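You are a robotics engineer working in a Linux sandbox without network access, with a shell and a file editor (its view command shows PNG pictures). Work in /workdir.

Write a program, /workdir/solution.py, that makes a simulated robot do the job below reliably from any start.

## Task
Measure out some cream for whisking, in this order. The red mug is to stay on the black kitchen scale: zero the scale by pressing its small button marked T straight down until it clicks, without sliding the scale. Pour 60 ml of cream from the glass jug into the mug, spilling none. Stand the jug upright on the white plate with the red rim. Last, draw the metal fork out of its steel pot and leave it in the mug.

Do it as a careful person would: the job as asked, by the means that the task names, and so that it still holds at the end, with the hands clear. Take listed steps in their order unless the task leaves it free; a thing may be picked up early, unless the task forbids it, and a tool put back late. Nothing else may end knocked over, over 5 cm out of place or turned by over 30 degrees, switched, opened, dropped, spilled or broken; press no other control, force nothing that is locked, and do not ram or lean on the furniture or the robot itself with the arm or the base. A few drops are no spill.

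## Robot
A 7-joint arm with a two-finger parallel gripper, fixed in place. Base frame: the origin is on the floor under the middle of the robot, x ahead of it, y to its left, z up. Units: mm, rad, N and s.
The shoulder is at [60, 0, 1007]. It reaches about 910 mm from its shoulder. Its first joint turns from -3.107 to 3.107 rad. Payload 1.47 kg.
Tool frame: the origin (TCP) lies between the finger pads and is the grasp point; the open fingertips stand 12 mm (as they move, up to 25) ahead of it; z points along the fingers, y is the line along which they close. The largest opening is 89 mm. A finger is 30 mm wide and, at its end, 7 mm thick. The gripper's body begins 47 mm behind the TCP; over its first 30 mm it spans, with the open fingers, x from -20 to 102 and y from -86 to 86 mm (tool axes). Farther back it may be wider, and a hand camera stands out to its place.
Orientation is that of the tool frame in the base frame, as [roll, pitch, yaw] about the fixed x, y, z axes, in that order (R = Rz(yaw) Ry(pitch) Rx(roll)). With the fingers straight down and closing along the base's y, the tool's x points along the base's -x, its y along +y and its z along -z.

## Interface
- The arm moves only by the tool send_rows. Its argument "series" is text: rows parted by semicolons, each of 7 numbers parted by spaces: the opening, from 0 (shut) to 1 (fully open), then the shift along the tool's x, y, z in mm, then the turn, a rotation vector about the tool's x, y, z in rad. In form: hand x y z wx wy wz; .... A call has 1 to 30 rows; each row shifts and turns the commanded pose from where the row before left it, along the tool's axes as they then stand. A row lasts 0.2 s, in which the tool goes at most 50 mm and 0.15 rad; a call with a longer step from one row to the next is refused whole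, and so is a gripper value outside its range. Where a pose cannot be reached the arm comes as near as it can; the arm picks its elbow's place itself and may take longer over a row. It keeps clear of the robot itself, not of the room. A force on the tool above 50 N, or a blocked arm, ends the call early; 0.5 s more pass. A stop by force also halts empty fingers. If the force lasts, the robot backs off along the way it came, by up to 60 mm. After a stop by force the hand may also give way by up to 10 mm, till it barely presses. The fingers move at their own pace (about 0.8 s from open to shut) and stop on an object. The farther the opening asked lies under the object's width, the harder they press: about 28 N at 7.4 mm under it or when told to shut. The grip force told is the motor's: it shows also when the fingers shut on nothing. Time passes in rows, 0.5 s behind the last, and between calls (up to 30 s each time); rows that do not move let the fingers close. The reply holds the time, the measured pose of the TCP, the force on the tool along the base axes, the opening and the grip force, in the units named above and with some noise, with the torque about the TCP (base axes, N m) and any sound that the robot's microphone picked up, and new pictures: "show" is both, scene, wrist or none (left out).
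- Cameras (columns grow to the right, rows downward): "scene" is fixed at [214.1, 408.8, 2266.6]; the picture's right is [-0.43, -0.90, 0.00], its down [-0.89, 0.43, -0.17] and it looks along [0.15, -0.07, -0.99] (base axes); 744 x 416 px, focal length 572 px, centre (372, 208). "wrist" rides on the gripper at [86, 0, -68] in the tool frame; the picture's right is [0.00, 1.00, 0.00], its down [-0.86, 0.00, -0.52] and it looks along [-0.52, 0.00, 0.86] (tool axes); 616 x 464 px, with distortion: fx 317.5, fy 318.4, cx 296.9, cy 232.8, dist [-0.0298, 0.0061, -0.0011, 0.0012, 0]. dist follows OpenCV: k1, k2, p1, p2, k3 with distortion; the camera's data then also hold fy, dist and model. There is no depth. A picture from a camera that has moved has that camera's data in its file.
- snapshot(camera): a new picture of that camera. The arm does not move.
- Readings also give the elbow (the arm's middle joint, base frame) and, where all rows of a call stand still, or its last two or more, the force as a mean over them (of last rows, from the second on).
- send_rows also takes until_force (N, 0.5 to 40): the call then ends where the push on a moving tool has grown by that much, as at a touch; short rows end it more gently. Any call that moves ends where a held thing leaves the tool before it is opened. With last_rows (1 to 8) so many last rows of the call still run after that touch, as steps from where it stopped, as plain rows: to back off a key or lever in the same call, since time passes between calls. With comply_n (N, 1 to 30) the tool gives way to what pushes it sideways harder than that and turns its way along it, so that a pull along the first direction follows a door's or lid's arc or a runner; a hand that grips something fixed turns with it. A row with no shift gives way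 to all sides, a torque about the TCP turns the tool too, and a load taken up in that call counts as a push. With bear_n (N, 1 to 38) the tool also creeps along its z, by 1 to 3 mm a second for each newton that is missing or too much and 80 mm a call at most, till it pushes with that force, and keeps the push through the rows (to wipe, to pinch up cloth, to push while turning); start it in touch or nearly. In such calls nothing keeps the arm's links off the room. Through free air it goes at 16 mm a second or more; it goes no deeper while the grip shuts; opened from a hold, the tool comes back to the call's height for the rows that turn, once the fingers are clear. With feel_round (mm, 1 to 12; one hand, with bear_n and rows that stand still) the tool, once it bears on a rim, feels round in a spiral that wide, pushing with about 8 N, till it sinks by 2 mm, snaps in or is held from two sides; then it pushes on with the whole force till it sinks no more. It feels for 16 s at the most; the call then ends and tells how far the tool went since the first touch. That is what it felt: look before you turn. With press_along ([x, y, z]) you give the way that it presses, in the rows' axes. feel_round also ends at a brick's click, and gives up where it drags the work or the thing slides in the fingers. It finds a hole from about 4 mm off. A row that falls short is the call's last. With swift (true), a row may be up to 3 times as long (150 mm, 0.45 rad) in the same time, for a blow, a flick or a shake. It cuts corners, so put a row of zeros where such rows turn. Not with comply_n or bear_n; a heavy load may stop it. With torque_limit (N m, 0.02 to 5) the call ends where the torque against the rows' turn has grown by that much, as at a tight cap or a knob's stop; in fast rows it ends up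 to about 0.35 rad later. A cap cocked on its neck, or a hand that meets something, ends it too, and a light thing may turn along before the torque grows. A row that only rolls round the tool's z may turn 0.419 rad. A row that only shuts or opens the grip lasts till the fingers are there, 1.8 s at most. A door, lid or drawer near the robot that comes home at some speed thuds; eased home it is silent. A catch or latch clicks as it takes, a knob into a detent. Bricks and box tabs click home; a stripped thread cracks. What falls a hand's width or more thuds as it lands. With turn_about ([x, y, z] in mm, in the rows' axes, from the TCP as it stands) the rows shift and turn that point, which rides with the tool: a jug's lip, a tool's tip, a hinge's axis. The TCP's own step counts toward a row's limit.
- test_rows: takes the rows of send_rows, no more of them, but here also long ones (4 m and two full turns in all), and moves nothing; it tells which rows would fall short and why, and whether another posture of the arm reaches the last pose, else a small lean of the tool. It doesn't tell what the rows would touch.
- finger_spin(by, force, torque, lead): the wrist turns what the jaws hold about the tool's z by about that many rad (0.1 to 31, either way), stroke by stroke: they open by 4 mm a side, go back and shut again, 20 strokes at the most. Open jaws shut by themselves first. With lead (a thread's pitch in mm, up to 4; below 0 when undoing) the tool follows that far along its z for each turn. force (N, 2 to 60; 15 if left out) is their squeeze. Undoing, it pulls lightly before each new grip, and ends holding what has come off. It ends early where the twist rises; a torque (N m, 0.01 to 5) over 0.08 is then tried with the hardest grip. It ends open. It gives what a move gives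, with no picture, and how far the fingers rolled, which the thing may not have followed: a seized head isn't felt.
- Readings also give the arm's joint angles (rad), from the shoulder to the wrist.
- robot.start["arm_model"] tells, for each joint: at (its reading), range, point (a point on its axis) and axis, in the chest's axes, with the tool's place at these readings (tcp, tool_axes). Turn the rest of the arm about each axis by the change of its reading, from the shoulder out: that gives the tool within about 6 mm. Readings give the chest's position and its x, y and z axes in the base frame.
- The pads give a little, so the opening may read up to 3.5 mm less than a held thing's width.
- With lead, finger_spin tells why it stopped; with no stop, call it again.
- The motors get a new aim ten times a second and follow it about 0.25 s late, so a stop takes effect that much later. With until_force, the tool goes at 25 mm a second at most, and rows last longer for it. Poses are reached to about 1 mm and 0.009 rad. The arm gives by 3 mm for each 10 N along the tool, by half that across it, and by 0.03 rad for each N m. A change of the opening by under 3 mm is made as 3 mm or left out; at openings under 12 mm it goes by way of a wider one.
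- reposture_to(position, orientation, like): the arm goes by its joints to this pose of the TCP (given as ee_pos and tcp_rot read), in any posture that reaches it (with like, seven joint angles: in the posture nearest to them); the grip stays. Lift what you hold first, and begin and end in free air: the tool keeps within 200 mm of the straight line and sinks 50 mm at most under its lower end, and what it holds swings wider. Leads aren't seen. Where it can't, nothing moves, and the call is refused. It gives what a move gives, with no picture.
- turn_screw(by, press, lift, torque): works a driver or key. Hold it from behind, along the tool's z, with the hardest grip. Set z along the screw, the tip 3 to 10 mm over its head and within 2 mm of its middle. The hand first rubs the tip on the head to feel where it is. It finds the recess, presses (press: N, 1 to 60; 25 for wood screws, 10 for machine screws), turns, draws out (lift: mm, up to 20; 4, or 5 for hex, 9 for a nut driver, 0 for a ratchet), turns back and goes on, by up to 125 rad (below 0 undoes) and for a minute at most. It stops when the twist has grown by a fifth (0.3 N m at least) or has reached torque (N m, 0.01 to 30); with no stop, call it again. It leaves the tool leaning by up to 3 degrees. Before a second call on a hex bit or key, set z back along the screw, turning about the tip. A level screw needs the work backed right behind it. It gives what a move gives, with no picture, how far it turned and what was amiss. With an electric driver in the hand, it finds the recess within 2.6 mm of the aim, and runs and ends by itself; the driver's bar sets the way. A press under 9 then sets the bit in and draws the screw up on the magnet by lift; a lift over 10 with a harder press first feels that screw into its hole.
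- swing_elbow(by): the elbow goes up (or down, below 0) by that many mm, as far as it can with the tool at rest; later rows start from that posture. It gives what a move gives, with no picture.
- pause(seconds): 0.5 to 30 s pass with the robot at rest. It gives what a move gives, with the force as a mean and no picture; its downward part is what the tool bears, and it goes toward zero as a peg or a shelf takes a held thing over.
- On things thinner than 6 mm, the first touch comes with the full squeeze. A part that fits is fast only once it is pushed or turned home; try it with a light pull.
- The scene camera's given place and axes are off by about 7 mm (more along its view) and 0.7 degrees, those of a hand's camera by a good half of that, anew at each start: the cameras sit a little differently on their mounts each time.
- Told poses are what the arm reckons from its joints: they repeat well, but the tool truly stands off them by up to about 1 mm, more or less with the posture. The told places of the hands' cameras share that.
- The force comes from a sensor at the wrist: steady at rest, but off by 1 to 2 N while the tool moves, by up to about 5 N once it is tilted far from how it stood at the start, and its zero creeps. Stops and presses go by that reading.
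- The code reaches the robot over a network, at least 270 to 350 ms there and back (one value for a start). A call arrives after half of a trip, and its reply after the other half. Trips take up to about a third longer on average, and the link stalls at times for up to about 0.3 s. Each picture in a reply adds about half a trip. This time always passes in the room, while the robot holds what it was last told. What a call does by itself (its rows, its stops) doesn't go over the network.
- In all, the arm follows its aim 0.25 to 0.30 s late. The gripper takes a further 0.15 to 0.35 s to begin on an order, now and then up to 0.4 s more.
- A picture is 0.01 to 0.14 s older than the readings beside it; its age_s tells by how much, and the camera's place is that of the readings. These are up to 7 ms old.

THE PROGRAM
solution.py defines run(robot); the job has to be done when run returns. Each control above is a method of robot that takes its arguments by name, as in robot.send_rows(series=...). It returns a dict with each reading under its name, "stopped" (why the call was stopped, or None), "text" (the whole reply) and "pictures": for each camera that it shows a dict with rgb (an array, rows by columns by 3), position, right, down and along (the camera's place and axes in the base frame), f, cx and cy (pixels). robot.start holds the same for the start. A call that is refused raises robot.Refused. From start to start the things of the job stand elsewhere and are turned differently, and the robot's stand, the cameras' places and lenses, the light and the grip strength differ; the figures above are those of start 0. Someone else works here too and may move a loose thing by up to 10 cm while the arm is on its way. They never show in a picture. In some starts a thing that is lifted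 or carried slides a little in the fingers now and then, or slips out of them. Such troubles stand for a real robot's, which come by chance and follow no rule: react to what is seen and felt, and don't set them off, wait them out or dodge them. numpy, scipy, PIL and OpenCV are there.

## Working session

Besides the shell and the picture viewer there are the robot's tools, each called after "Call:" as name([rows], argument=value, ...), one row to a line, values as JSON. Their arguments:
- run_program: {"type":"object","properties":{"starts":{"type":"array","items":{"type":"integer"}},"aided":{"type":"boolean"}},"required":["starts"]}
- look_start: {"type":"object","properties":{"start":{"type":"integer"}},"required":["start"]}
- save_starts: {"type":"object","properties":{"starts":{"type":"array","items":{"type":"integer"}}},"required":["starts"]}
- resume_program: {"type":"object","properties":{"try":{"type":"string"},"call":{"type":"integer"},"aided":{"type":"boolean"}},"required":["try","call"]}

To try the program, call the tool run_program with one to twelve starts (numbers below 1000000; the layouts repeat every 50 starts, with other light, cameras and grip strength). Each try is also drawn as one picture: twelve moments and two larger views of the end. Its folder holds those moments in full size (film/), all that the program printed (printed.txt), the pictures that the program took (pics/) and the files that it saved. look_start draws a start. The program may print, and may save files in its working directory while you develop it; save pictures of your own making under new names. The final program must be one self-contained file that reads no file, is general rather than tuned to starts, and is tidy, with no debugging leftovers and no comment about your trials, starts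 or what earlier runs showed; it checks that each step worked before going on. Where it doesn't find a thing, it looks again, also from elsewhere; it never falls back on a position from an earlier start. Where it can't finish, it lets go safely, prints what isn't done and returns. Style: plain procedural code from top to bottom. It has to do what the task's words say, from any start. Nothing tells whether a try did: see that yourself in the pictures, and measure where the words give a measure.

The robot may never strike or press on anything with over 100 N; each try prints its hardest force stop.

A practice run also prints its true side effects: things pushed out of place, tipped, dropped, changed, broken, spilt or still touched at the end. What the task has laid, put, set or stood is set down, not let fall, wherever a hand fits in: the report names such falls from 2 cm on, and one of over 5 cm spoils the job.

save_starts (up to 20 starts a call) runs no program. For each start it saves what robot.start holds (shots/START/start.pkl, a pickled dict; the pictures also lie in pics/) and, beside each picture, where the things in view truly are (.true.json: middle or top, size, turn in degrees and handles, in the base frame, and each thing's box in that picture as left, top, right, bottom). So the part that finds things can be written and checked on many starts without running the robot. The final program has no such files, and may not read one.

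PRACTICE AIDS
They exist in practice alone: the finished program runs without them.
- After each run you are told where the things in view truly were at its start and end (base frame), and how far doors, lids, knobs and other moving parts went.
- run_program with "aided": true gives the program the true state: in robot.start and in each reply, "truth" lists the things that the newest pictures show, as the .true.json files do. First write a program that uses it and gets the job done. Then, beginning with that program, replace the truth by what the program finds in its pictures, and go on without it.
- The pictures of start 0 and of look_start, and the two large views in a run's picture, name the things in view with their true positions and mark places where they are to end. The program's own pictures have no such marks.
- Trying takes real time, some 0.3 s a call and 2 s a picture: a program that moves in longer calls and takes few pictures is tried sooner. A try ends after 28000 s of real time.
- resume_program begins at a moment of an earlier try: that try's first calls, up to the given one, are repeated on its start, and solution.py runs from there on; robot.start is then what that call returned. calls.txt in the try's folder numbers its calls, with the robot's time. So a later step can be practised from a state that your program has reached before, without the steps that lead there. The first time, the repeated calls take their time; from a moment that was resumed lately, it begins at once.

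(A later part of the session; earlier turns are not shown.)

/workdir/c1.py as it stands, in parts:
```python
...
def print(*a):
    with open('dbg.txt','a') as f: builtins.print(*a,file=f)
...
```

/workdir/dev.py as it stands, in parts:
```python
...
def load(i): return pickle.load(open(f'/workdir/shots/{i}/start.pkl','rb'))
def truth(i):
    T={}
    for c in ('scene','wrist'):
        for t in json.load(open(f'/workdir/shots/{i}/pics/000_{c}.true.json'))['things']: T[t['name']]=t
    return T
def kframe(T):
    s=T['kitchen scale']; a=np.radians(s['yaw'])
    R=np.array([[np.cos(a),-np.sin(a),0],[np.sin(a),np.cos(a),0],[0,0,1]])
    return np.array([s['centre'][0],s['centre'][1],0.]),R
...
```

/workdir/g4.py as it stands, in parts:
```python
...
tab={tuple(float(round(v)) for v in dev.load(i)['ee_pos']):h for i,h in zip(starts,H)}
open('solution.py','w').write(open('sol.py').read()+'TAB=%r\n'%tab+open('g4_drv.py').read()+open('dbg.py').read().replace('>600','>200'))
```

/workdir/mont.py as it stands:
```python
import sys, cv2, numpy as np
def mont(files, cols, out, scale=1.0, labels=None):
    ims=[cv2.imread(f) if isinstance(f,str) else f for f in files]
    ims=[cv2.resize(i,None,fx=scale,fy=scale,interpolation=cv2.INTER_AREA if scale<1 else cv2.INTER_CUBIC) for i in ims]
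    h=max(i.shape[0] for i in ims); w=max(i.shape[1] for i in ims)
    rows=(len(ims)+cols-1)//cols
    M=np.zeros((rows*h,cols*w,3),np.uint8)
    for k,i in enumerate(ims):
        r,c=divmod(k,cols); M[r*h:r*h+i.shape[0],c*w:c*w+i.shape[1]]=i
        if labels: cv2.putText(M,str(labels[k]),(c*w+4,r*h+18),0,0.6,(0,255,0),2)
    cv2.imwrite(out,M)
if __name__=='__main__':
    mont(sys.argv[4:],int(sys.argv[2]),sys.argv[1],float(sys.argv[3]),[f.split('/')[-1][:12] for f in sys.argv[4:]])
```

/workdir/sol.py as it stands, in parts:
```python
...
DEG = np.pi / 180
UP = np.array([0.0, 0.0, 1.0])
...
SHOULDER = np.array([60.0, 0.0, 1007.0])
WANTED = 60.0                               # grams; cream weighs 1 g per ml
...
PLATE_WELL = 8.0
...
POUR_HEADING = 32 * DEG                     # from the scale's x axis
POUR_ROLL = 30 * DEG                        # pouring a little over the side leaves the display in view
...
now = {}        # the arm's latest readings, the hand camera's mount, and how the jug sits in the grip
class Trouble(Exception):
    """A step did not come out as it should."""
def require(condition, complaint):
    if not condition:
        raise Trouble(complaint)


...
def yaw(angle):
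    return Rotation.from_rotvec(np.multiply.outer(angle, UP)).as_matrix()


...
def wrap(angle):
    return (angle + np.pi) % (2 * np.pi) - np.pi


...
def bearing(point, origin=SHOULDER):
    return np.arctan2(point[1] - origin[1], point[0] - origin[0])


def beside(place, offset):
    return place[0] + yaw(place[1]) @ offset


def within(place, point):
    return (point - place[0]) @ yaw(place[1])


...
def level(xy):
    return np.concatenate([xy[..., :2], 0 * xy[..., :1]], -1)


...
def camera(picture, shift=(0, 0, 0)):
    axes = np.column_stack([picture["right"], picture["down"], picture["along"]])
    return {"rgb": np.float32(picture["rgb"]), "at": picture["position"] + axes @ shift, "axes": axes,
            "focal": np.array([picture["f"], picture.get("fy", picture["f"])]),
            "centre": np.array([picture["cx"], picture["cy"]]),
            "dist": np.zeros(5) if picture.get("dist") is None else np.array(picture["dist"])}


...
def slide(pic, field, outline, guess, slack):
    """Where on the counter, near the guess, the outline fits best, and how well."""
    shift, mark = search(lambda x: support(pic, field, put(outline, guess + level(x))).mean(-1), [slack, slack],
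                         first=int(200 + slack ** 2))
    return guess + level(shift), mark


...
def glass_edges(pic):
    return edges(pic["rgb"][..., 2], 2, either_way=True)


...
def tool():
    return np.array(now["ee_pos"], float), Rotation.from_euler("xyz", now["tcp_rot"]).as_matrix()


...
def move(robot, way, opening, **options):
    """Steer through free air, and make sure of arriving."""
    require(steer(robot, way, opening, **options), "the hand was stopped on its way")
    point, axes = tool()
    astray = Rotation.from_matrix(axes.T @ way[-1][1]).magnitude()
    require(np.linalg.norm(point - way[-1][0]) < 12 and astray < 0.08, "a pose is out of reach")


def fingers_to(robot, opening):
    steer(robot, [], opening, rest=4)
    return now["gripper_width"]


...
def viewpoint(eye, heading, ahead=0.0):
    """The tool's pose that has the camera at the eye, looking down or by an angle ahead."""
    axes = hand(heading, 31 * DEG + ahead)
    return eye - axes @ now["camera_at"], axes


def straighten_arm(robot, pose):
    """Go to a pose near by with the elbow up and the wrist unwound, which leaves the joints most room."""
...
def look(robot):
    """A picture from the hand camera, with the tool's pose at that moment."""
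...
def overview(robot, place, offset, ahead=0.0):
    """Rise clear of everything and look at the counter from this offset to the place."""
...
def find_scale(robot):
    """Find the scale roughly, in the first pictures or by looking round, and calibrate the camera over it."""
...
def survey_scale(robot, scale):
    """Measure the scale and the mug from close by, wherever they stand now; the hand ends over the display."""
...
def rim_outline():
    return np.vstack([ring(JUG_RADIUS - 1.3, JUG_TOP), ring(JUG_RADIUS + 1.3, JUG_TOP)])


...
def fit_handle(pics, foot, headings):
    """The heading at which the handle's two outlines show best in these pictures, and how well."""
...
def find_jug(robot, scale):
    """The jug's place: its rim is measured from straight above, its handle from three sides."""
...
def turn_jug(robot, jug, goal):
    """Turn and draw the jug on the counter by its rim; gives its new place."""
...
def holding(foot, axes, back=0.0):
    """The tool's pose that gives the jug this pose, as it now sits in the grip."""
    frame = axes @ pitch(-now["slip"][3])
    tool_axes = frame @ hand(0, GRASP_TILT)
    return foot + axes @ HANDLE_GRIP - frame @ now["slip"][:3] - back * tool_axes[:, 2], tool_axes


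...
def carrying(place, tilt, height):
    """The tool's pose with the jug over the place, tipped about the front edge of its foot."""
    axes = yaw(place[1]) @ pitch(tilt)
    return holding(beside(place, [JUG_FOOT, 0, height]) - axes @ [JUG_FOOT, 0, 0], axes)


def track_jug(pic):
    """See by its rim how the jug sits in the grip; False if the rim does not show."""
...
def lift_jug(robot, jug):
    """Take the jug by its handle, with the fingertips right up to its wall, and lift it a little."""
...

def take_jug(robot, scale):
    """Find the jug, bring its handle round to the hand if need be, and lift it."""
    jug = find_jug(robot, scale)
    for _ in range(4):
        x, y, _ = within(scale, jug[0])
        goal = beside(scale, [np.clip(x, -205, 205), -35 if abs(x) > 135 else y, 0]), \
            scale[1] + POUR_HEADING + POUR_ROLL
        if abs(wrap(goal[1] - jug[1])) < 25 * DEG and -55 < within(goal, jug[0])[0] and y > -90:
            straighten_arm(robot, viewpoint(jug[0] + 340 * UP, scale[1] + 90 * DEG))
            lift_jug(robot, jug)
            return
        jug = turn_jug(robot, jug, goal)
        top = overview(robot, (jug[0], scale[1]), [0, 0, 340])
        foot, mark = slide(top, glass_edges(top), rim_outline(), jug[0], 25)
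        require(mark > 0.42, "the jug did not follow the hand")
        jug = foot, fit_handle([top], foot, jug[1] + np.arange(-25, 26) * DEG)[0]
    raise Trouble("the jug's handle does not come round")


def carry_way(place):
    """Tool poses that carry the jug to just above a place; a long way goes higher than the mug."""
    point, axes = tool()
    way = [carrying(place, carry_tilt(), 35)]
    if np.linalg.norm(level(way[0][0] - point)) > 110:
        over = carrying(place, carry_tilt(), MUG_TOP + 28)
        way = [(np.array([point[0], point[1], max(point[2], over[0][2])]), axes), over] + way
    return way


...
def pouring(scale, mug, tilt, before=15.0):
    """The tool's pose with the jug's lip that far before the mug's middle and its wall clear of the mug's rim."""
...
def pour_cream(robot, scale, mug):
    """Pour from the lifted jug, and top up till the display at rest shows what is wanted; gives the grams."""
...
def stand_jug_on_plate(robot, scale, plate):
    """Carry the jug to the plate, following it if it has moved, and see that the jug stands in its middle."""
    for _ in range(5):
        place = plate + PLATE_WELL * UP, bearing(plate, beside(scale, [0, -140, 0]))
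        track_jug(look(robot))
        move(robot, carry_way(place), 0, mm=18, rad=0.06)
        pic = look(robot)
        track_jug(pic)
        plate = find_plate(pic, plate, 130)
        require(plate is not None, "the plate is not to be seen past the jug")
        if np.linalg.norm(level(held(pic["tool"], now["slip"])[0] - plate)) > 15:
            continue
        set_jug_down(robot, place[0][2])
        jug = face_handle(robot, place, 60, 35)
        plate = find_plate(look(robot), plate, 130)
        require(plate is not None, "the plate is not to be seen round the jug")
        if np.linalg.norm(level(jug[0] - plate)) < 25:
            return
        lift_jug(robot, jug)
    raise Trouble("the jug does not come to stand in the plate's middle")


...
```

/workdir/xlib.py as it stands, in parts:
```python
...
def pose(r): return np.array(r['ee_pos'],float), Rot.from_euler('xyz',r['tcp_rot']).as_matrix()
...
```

View /workdir/tmp/m.png

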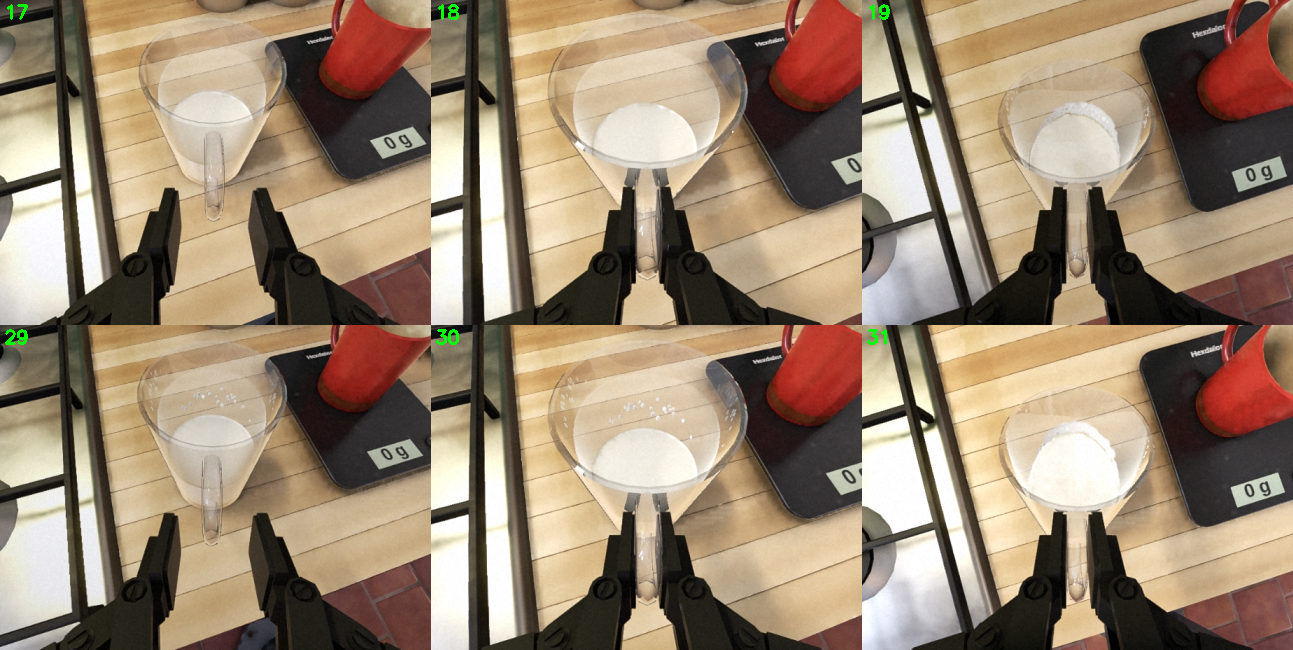

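```bash
cd /workdir && cat > r1.py <<'E'
from sol import *
import glob,re,dev
now['slip']=np.zeros(4)
# wrist distance vs joint 4 from logs
for d in ['runs/025_start3']:
    pass
def wd(pose,sh): return np.linalg.norm(pose[0]-290*pose[1][:,2]-sh)
print('failing',wd(holding(np.array([208.4,362.1,869+35]),yaw(0.384),60),SHOULDER),'ok',wd(holding(np.array([226.3,389.8,869+35]),yaw(0.328),60),SHOULDER),wd(holding(np.array([224.7,395.3,869]),yaw(0.363),42),SHOULDER))
for u in (-90,-40,10):
  for v in (-470,-570):
    pass
R=[]
for n in range(40):
    T=dev.truth(n); s=T['kitchen scale']; c=np.array(s['centre']); c[2]=869; h=np.radians(s['turn']) if 'turn' in s else None
    R.append((n,s))
print(R[3])
E
python r1.py; cat dev.py | head -30
```

```text
failing 352.7953799612112 ok 379.34516783199297 349.42789894352256
(3, {'name': 'kitchen scale', 'centre': [396.0, 269.0, 879.0], 'size': [170.0, 220.0, 18.0], 'yaw': -45.0, 'tilt': 0, 'foot_top_z': [870.0, 888.0], 'box': [239, 78, 405, 241]})
import json,pickle,numpy as np,cv2,os
def load(i): return pickle.load(open(f'/workdir/shots/{i}/start.pkl','rb'))
def truth(i):
    T={}
    for c in ('scene','wrist'):
        for t in json.load(open(f'/workdir/shots/{i}/pics/000_{c}.true.json'))['things']: T[t['name']]=t
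    return T
def kframe(T):
    s=T['kitchen scale']; a=np.radians(s['yaw'])
    R=np.array([[np.cos(a),-np.sin(a),0],[np.sin(a),np.cos(a),0],[0,0,1]])
    return np.array([s['centre'][0],s['centre'][1],0.]),R
def project(pic,P):
    P=np.asarray(P,float)-pic['position']
    z=P@np.array(pic['along']); z=np.where(z>1,z,1e-3)
    x=P@np.array(pic['right'])/z; y=P@np.array(pic['down'])/z
    if pic.get('dist') is not None:
        k1,k2,p1,p2,k3=pic['dist']; x=np.clip(x,-3,3);y=np.clip(y,-3,3); r2=x*x+y*y; g=1+r2*(k1+r2*(k2+r2*k3))
        x,y=x*g+2*p1*x*y+p2*(r2+2*x*x),y*g+p1*(r2+2*y*y)+2*p2*x*y
    return np.stack([pic['f']*x+pic['cx'],pic.get('fy',pic['f'])*y+pic['cy']],-1)
def rect(pic,o,eu,ev,ur,vr,step):
    u=np.arange(ur[0],ur[1],step); v=np.arange(vr[1],vr[0],-step)
    P=o+u[None,:,None]*eu+v[:,None,None]*ev
    q=project(pic,P).astype(np.float32)
    return cv2.remap(np.ascontiguousarray(pic['rgb'][...,::-1]),q[...,0],q[...,1],cv2.INTER_CUBIC)
def loadpic(path):
    p=json.load(open(path[:-4]+'.json'))
    for k in ('position','right','down','along'): p[k]=np.array(p[k])
    p['rgb']=cv2.imread(path)[...,::-1].copy(); return p
import glob
def runlog(d):
```

```bash
cd /workdir && ls runs/025_start3/film/ | head -20; grep -m1 "SHORT 75" runs/025_start3/dbg.txt; awk '$1>=73 && $1<=78' runs/025_start3/calls_dbg.txt | cut -c1-250; grep -l SHORT runs/0*/dbg.txt
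```

```text
00_0s.png
01_22s.png
02_41s.png
03_68s.png
04_91s.png
05_116s.png
06_138s.png
07_173s.png
08_216s.png
09_270s.png
10_322s.png
11_383s.png
   # SHORT 75 [112.2, 319.5, 1051.4] elbow: [202.1, -98.1, 1250.2] | out of reach, approached as far as the arm can: row 5 (row 5: the arm would meet the robot's body; short by 22.0 mm and 0.122 rad) | joints allow a turn about the tool's z of: [0.175, -5.061] | chest position: [-0.0, -0.0, 1007.0] | chest axes: [[1.0, 0.0, 0.0], [0.0, 1.0, 0.0], [0.0, 0.0, 1.0]]
74 reposture_to 112.4 [180.2, 334.3, 1106.8] [0.0, 0.0, 0.0] [0.0, 0.02, 0.0] 88.8 0.1 [ 1.  -0.8  0.2  2.5 -0.1  1.   0.5] [-41.0, -150.0, 1243.0] None None
75 send_rows 115.6 [112.2, 319.5, 1051.4] [0.1, 0.1, -0.2] [-0.03, 0.0, -0.01] 40.4 0.2 [ 2.4 -0.8 -0.3  2.6 -1.1  1.6  1.9] [202.1, -98.1, 1250.2] None None
76 send_rows 117.3 [112.4, 319.5, 1051.4] [0.1, -0.1, 0.2] [-0.03, 0.04, 0.02] 40.4 0.1 [ 2.4 -0.8 -0.3  2.6 -1.1  1.6  1.9] [202.9, -97.9, 1248.8] None None
77 send_rows 118.3 [112.4, 319.5, 1051.4] [0.2, 0.2, 0.3] [-0.06, 0.06, -0.01] 40.4 0.0 [ 2.4 -0.8 -0.3  2.6 -1.1  1.6  1.9] [202.9, -97.9, 1248.8] None None
78 send_rows 120.5 [111.8, 320.1, 1141.6] [-0.1, -0.1, 0.4] [-0.03, 0.04, 0.0] 40.4 0.0 [ 3.1 -1.  -0.5  2.3 -1.2  2.1  1.9] [275.0, 8.0, 1213.2] None None
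runs/013_start63/dbg.txt
runs/014_start1/dbg.txt
runs/014_start2/dbg.txt
runs/015_start4/dbg.txt
runs/015_start8/dbg.txt
runs/023_start34/dbg.txt
runs/025_start26/dbg.txt
runs/025_start3/dbg.txt
```

View /workdir/shots/3/pics/000_scene.png

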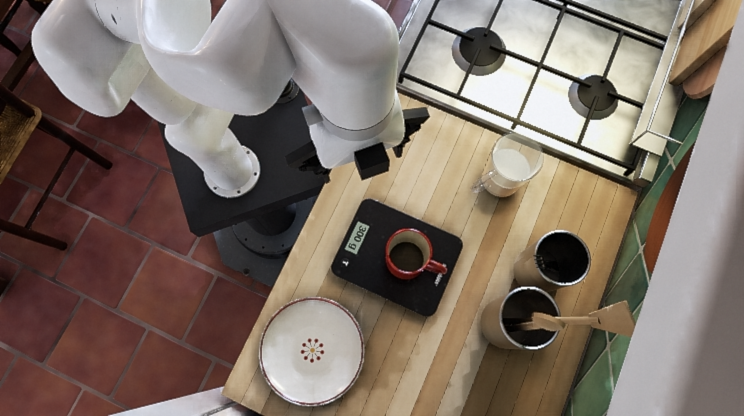

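```bash
cd /workdir && grep SHORT runs/025_start26/dbg.txt runs/015_start[48]/dbg.txt runs/014_start[12]/dbg.txt | cut -c1-260; python - <<'E'
import dev,numpy as np
p=dev.load(3)['pictures']['scene']
def back(px,z):
    r=np.array(p['along'])+np.array(p['right'])*(px[0]-p['cx'])/p['f']+np.array(p['down'])*(px[1]-p['cy'])/p['f']
    return np.array(p['position'])+r*(z-p['position'][2])/r[2]
print(back((233,170),740),back((288,90),740),p['position'])
E
```

```text
runs/025_start26/dbg.txt:   # SHORT 78 [62.2, 459.1, 1043.8] elbow: [41.1, 27.0, 1303.0] | out of reach, approached as far as the arm can: row 6 (row 6: the arm would meet the robot's body; short by 10.0 mm and 0.052 rad) | joints allow a turn about the tool's
runs/015_start4/dbg.txt: # SHORT 526 time_s: 626.9 | ee_pos: [529.5, 506.4, 1197.2] | tcp_rot: [-3.135, -0.487, 1.379] | force: [-0.9, -0.2, -0.6] | wrist_torque: [0.02, -0.08, -0.06] | gripper_width: 23.9 | gripper_force: 22.9 | joint angles: [0.661, 0.784, 0
runs/015_start4/dbg.txt: # SHORT 528 time_s: 630.4 | ee_pos: [528.6, 501.1, 1204.8] | tcp_rot: [-3.138, -0.49, 1.381] | force: [-0.9, -0.5, -0.5] | wrist_torque: [0.08, -0.08, -0.06] | gripper_width: 40.0 | gripper_force: 0.1 | joint angles: [0.632, 0.744, 0.3
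runs/015_start8/dbg.txt: # SHORT 131 time_s: 174.3 | ee_pos: [66.6, 448.7, 999.0] | tcp_rot: [3.14, -1.112, 0.346] | force: [0.6, 0.2, 0.1] | wrist_torque: [-0.03, 0.03, 0.01] | gripper_width: 40.0 | gripper_force: 0.2 | joint angles: [2.882, -0.035, -0.84, 2.
runs/015_start8/dbg.txt: # SHORT 435 time_s: 490.1 | ee_pos: [129.2, 466.0, 1119.4] | tcp_rot: [-0.012, -1.487, -2.803] | force: [0.6, -0.2, -4.6] | wrist_torque: [-0.02, 0.02, 0.03] | gripper_width: 12.0 | gripper_force: 28.2 | joint angles: [2.171, -0.021, -
runs/015_start8/dbg.txt:  # SHORT 472 time_s: 550.5 | ee_pos: [133.1, 463.1, 1147.6] | tcp_rot: [0.049, -1.302, -2.841] | force: [0.4, 0.1, 0.0] | wrist_torque: [0.02, -0.07, -0.01] | gripper_width: 0.0 | gripper_force: 21.1 | joint angles: [1.667, -0.024, 0.3
runs/015_start8/dbg.txt:  # SHORT 508 time_s: 609.9 | ee_pos: [135.1, 451.5, 1151.4] | tcp_rot: [0.021, -1.295, -2.819] | force: [0.6, -0.1, 0.1] | wrist_torque: [0.0, -0.04, 0.02] | gripper_width: 0.0 | gripper_force: 22.1 | joint angles: [1.597, -0.061, 0.39
runs/015_start8/dbg.txt:  # SHORT 544 time_s: 667.3 | ee_pos: [133.2, 463.2, 1148.7] | tcp_rot: [0.042, -1.307, -2.834] | force: [0.3, -0.1, -0.1] | wrist_torque: [0.01, -0.09, 0.01] | gripper_width: 0.0 | gripper_force: 22.9 | joint angles: [1.564, -0.028, 0.
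runs/015_start8/dbg.txt:  # SHORT 580 time_s: 723.7 | ee_pos: [132.4, 461.3, 1150.2] | tcp_rot: [0.047, -1.306, -2.834] | force: [0.4, 0.1, 0.1] | wrist_torque: [0.01, -0.07, -0.01] | gripper_width: 0.0 | gripper_force: 22.4 | joint angles: [1.587, -0.038, 0.3
runs/015_start8/dbg.txt:  # SHORT 616 time_s: 782.8 | ee_pos: [133.5, 464.4, 1148.0] | tcp_rot: [0.047, -1.306, -2.841] | force: [0.8, 0.3, -0.2] | wrist_torque: [0.04, -0.11, -0.04] | gripper_width: 0.0 | gripper_force: 20.5 | joint angles: [1.684, -0.019, 0.
runs/014_start1/dbg.txt: # SHORT 220 time_s: 335.4 | ee_pos: [536.6, 470.5, 1220.0] | tcp_rot: [3.138, -0.49, 1.409] | force: [-0.4, 0.5, -0.8] | wrist_torque: [-0.05, -0.06, -0.03] | gripper_width: 24.1 | gripper_force: 21.4 | joint angles: [0.567, 0.784, 0.4
runs/014_start1/dbg.txt: # SHORT 312 time_s: 491.9 | ee_pos: [502.3, 541.1, 1109.1] | tcp_rot: [2.943, -0.183, 1.37] | force: [-0.6, 0.2, -0.8] | wrist_torque: [-0.02, -0.12, -0.01] | gripper_width: 44.0 | gripper_force: 0.1 | joint angles: [0.922, 0.888, 0.00
runs/014_start1/dbg.txt: # SHORT 314 time_s: 494.7 | ee_pos: [499.8, 539.4, 1114.0] | tcp_rot: [2.943, -0.183, 1.37] | force: [-0.7, 0.3, -0.6] | wrist_torque: [-0.04, -0.13, -0.02] | gripper_width: 44.0 | gripper_force: 0.0 | joint angles: [0.923, 0.869, 0.00
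runs/014_start1/dbg.txt: # SHORT 315 time_s: 495.8 | ee_pos: [499.5, 538.5, 1115.0] | tcp_rot: [2.943, -0.183, 1.37] | force: [-0.5, 0.4, -0.7] | wrist_torque: [-0.06, -0.09, -0.02] | gripper_width: 44.0 | gripper_force: 0.1 | joint angles: [0.923, 0.885, 0.00
runs/014_start2/dbg.txt: # SHORT 168 time_s: 233.6 | ee_pos: [112.4, 432.5, 993.4] | tcp_rot: [3.136, -1.225, 0.248] | force: [-0.2, 0.4, -0.2] | wrist_torque: [-0.07, -0.09, -0.08] | gripper_width: 39.9 | gripper_force: 0.1 | joint angles: [1.182, -0.003, 0.7
[ 62.77672845  -2.78233746 740.        ] [-83.86698946 180.88336281 740.        ] [ 545.7  159.3 1953.1]
```

View /workdir/runs/025_start3/film/05_116s.png

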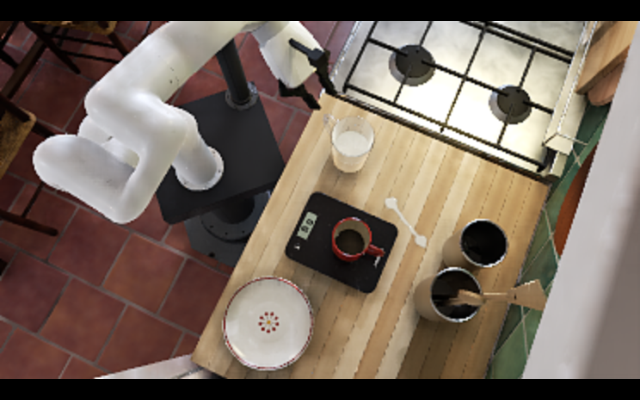

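```bash
cd /workdir && cat > r1.py <<'E'
from sol import *
import dev
now['slip']=np.zeros(4)
def W(pose): return pose[0]-290*pose[1][:,2]
S={}
for n in range(40):
    s=dev.truth(n)['kitchen scale']; S.setdefault((s['centre'][0],s['centre'][1],s['yaw']),[]).append(n)
for (x,y,h),ns in sorted(S.items()):
    sc=np.array([x,y,869.]),h*DEG; out='%4d %4d %4d %-22s'%(x,y,h,str(ns[:5]))
    for gx,gy,gh in ((-205,-35,62),(-175,-10,62),(-170,0,62),(-170,0,70),(-165,20,66)):
        w=W(holding(beside(sc,[gx,gy,35]),yaw(sc[1]+gh*DEG),60)); out+=' | b%4.0f d%4.0f p%4.0f'%(bearing(w)/DEG,np.linalg.norm(w-SHOULDER),np.linalg.norm(w[:2]-[-84,180]))
    mug=beside(sc,[0,18,0])
    for t,b,u in ((20,80,70),(30,35,0),(60,15,0),(75,15,0)):
        p=pouring(sc,mug,t*DEG,b); w=W((p[0]+u*UP,p[1])); out+=' || b%4.0f d%4.0f'%(bearing(w)/DEG,np.linalg.norm(w-SHOULDER))
    print(out)
J=[]
for n in range(40):
    T=dev.truth(n); o,R=dev.kframe(T)
    if 'cream jug' in T: J.append((np.array(T['cream jug']['centre'])-o)@R)
J=np.array(J); print(np.round(J[np.argsort(J[:,0])][:,:2]).astype(int).tolist())
E
python r1.py
```

```text
 361  304  -45 [16, 29, 39]           | b 124 d 431 p 155 | b 119 d 410 p 139 | b 117 d 409 p 140 | b 118 d 366 p  92 | b 114 d 389 p 126 || b 100 d 401 || b  79 d 356 || b  38 d 444 || b  27 d 480
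 361  375  -45 [5, 8, 19, 26, 30]     | b 119 d 486 p 221 | b 114 d 467 p 209 | b 113 d 466 p 211 | b 113 d 421 p 163 | b 110 d 447 p 197 || b  98 d 447 || b  81 d 404 || b  48 d 477 || b  36 d 508
 396  269  -45 [3, 20]                | b 122 d 388 p 109 | b 116 d 369 p 101 | b 114 d 368 p 105 | b 115 d 327 p  66 | b 111 d 350 p 100 || b  92 d 379 || b  67 d 342 || b  29 d 450 || b  20 d 494
 396  339  -45 [0, 2, 7, 10, 11]      | b 117 d 442 p 177 | b 112 d 425 p 171 | b 110 d 425 p 175 | b 110 d 381 p 132 | b 107 d 406 p 166 || b  92 d 421 || b  73 d 384 || b  39 d 477 || b  29 d 516
 396  410  -45 [6, 34, 37]            | b 113 d 501 p 247 | b 108 d 485 p 242 | b 107 d 485 p 246 | b 106 d 440 p 201 | b 104 d 468 p 236 || b  91 d 470 || b  76 d 435 || b  48 d 513 || b  37 d 546
 431  304  -45 [1, 17, 18, 23, 31]    | b 114 d 401 p 139 | b 108 d 386 p 141 | b 106 d 386 p 148 | b 105 d 344 p 115 | b 102 d 370 p 147 || b  83 d 400 || b  62 d 371 || b  31 d 483 || b  22 d 528
 431  375  -45 [4, 12, 14, 21, 25]    | b 110 d 459 p 210 | b 105 d 446 p 210 | b 103 d 446 p 216 | b 102 d 402 p 177 | b 100 d 430 p 211 || b  85 d 446 || b  68 d 417 || b  40 d 513 || b  31 d 554
 467  339  -45 [9]                    | b 107 d 419 p 178 | b 101 d 407 p 187 | b  99 d 409 p 194 | b  97 d 367 p 165 | b  95 d 395 p 196 || b  77 d 426 || b  59 d 405 || b  33 d 519 || b  25 d 566
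 470   10  -90 [15, 24]               | b  81 d 435 p 287 | b  77 d 413 p 285 | b  75 d 411 p 291 | b  77 d 368 p 249 | b  72 d 390 p 283 || b  60 d 399 || b  38 d 350 || b  -5 d 432 || b -18 d 466
[[-267, 56], [-267, -4], [-267, 93], [-262, -97], [-261, -121], [-257, 45], [-255, 72], [-254, 66], [-247, 107], [-243, -88], [-237, -18], [-235, -88], [-233, 13], [-227, -91], [-227, -62], [-223, -21], [-222, -126], [-221, -118], [-221, 1], [-221, 111], [-221, -69], [-218, 115], [-218, -9], [-217, 83], [-215, 117], [-209, 65], [-206, -110], [-206, 88], [-204, -136], [-203, -93], [-201, -134], [-199, 127], [-197, -37], [-194, 4], [-190, -51], [-189, 56], [-188, 107], [-179, -16], [-155, -80], [-151, 34]]
```

```bash
cd /workdir && python - <<'E'
import glob
from mont import mont
F=lambda s:sorted(glob.glob('runs/025_start%d/pics/*_wrist.png'%s))
mont([F(25)[43],F(26)[19],F(26)[20],F(26)[31],F(3)[19],F(0)[19]],3,'tmp/m.png',0.7,[2543,2619,2620,2631,319,19])
E
for d in runs/025_start* runs/019_start*; do echo -n "$(basename $d) "; grep "track_jug" $d/dbg.txt | sed 's/.*slip \[\([^]]*\)\].*/\1/' | awk -F, '{z=$3+0; a=$4+0; if(NR<=3)printf("(%s,%s) ",z,a); lz=z; la=a} END{printf("last (%s,%s)\n",lz,la)}'; done
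```

```text
025_start0 (-0.3,-0.6) (0.2,-0.8) (0,-0.8) last (-0.1,-0.5)
025_start1 (-0.7,0.3) (-0.5,0.1) (-1,0) last (-0.8,0.3)
025_start19 (-1.3,0) (-1.4,-0.4) (-1.2,-0.1) last (-0.5,0.5)
025_start2 (-0.1,-0.5) (0.3,-0.6) (-0.8,-1) last (-0.2,3.3)
025_start20 (-0.3,-0.3) (-0.2,-0.5) (0,-0.4) last (0,-0.4)
025_start21 (1,0.1) (0.8,-0.5) (0.6,-0.7) last (1,-0.2)
025_start22 (-0.9,-0.5) (-0.6,-0.5) (-0.2,-0.3) last (-2.7,3.8)
025_start23 (0.7,-0.4) (0.8,-0.6) (1.4,-0.4) last (1,-0.4)
025_start24 (0,-0.1) (-0.1,-0.5) (1,0.2) last (-0.8,3)
025_start25 (0,-0.3) (-23.6,4.5) (-23.4,4.6) last (-1.9,3.1)
025_start26 (-0.7,-0.4) (-11.4,10.3) (-17.2,8) last (-3.8,9.5)
025_start3 (1.6,0.3) (1.2,-0.1) last (1.2,-0.1)
019_start10 (-0.3,0) (0.3,-0.4) (0.4,-0.3) last (0.3,0)
019_start11 (-2.7,-2.3) (-0.6,-1.8) (-0.7,-1.6) last (-1.6,2.3)
019_start12 (0.4,0.3) (0.2,-0.4) (0.9,0) last (-1,-0.4)
019_start13 (-1.4,-0.9) (-0.6,-0.8) (-0.7,-0.8) last (-0.3,-0.5)
019_start14 (-0.4,0.2) (-0.4,-0.1) (-0.3,-0.2) last (-3.7,4.4)
019_start15 (2,0.4) (1.5,0) (1.4,-0.1) last (2.3,0.5)
019_start16 (0.4,-0.2) (1.1,-0.4) (0.9,-0.3) last (-0.7,-0.6)
019_start17 (-0.2,0.1) (-0.2,-0.3) (0.4,0) last (1.3,0.6)
019_start18 (0.1,0.6) (-0.1,0) (-0.3,-0.1) last (-0.5,0)
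019_start4 (-0.4,0.1) (-0.4,-0.5) (-2,3) last (-0.2,3.9)
019_start8 (1.4,-0.7) (0.6,2.9) (1.1,3.3) last (0.4,6.9)
019_start9 (0,-0.8) (-0.4,-1.3) (-0.1,-1) last (0.6,-0.6)
```

View /workdir/tmp/m.png

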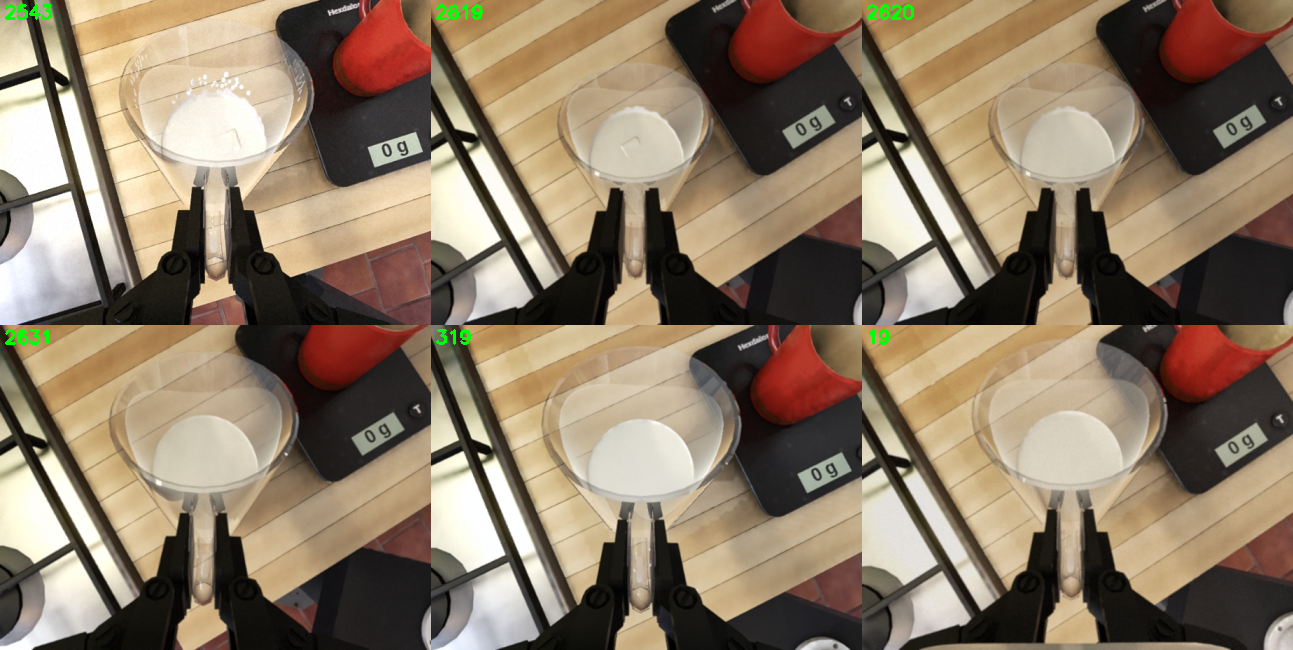

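```bash
cd /workdir && python - <<'E'
s=open('sol.py').read()
a=s.index("def take_jug("); b=s.index("def carry_way(")
s=s[:a]+'''def take_jug(robot, scale, jug):
    """Bring the jug to where the arm has room behind its handle, without drawing it across the scale, and lift it."""
    for _ in range(5):
        x, y, _ = within(scale, jug[0])
        if x > 0:
            goal = jug[0], facing_out(scale, jug[0])
        else:
            goal = beside(scale, [-170, 0 if x < -135 else y, 0]), scale[1] + POUR_HEADING + POUR_ROLL
        if abs(wrap(goal[1] - jug[1])) < 12 * DEG and np.linalg.norm(goal[0] - jug[0]) < 25:
            straighten_arm(robot, viewpoint(jug[0] + 340 * UP, scale[1] + 90 * DEG))
            lift_jug(robot, jug)
            return
        jug = turn_jug(robot, jug, goal)
        top = overview(robot, (jug[0], scale[1]), [0, 0, 340])
        foot, mark = slide(top, glass_edges(top), rim_outline(), jug[0], 25)
        require(mark > 0.42, "the jug did not follow the hand")
        jug = foot, fit_handle([top], foot, jug[1] + np.arange(-25, 26) * DEG)[0]
    raise Trouble("the jug's handle does not come round")


'''+s[b:]
s=s.replace('''def take_jug(robot, scale, jug):''','''def facing_out(scale, point):
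    """The heading for a jug at this point that has its handle toward the counter's front."""
    return bearing(point, beside(scale, [0, -140, 0]))


def take_jug(robot, scale, jug):''')
s=s.replace("place = plate + PLATE_WELL * UP, bearing(plate, beside(scale, [0, -140, 0]))","place = plate + PLATE_WELL * UP, facing_out(scale, plate)")
s=s.replace('''                take_jug(robot, scale)
                if "pour the cream" in to_do:
                    grams = pour_cream(robot, scale, mug)
                    require(grams >= WANTED - 2, "only %d g were poured" % grams)
                    print("Poured %d g of cream." % grams)
                    to_do.remove("pour the cream")
                stand_jug_on_plate(robot, scale, plate)
''','''                jug = find_jug(robot, scale)
                if "pour the cream" in to_do:
                    take_jug(robot, scale, jug)
                    grams = pour_cream(robot, scale, mug)
                    require(grams >= WANTED - 2, "only %d g were poured" % grams)
                    print("Poured %d g of cream." % grams)
                    to_do.remove("pour the cream")
                    stand_jug_on_plate(robot, scale, plate)
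                elif np.linalg.norm(level(jug[0] - plate)) > 25:
                    take_jug(robot, scale, jug)
                    stand_jug_on_plate(robot, scale, plate)
''')
open('sol.py','w').write(s)
E
cat > g5.py <<'E'
import sys,dev
tab={}
for a in sys.argv[1:]:
    n,*v=a.split(':'); tab[tuple(float(round(x)) for x in dev.load(int(n)%50)['ee_pos'])]=[float(x) for x in v]
open('solution.py','w').write(open('sol.py').read()+'TAB=%r\n'%tab+open('g5_drv.py').read()+open('dbg.py').read().replace('>600','>200'))
E
cat > g5_drv.py <<'E'

def run(robot):
    global CARRY_TILT
    now.update(robot.start, camera_shift=np.zeros(3), slip=np.zeros(4), jug_from=None, first_tilt=45 * DEG)
    point, axes = tool()
    tilt,H=min(TAB.items(),key=lambda kv:np.linalg.norm(np.array(kv[0])-point))[1]
    CARRY_TILT=tilt*DEG
    wrist = camera(robot.start["pictures"]["wrist"])
    now.update(camera_at=(wrist["at"] - point) @ axes, camera_axes=axes.T @ wrist["axes"])
    scale=find_scale(robot)
    scale,mug,_=survey_scale(robot,scale)
    take_jug(robot,scale,find_jug(robot,scale))
    move(robot,[carrying(now["jug_from"],CARRY_TILT,H)],0,mm=12,rest=3)
    track_jug(look(robot))
    print("tilt",tilt,"H",H,"slip",(now["slip"]/[1,1,1,DEG]).round(1),"force",now["force"])
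    fingers_to(robot,22)
    robot.pause(seconds=1.5); look(robot)
E
python g5.py 0:0:75 1:0:75 3:0:75 16:0:75 24:0:75 25:0:100 26:0:100 8:0:50 14:10:75 22:20:75 4:20:50 11:20:35 && python -c "import solution"
```

```text
(no output)
```

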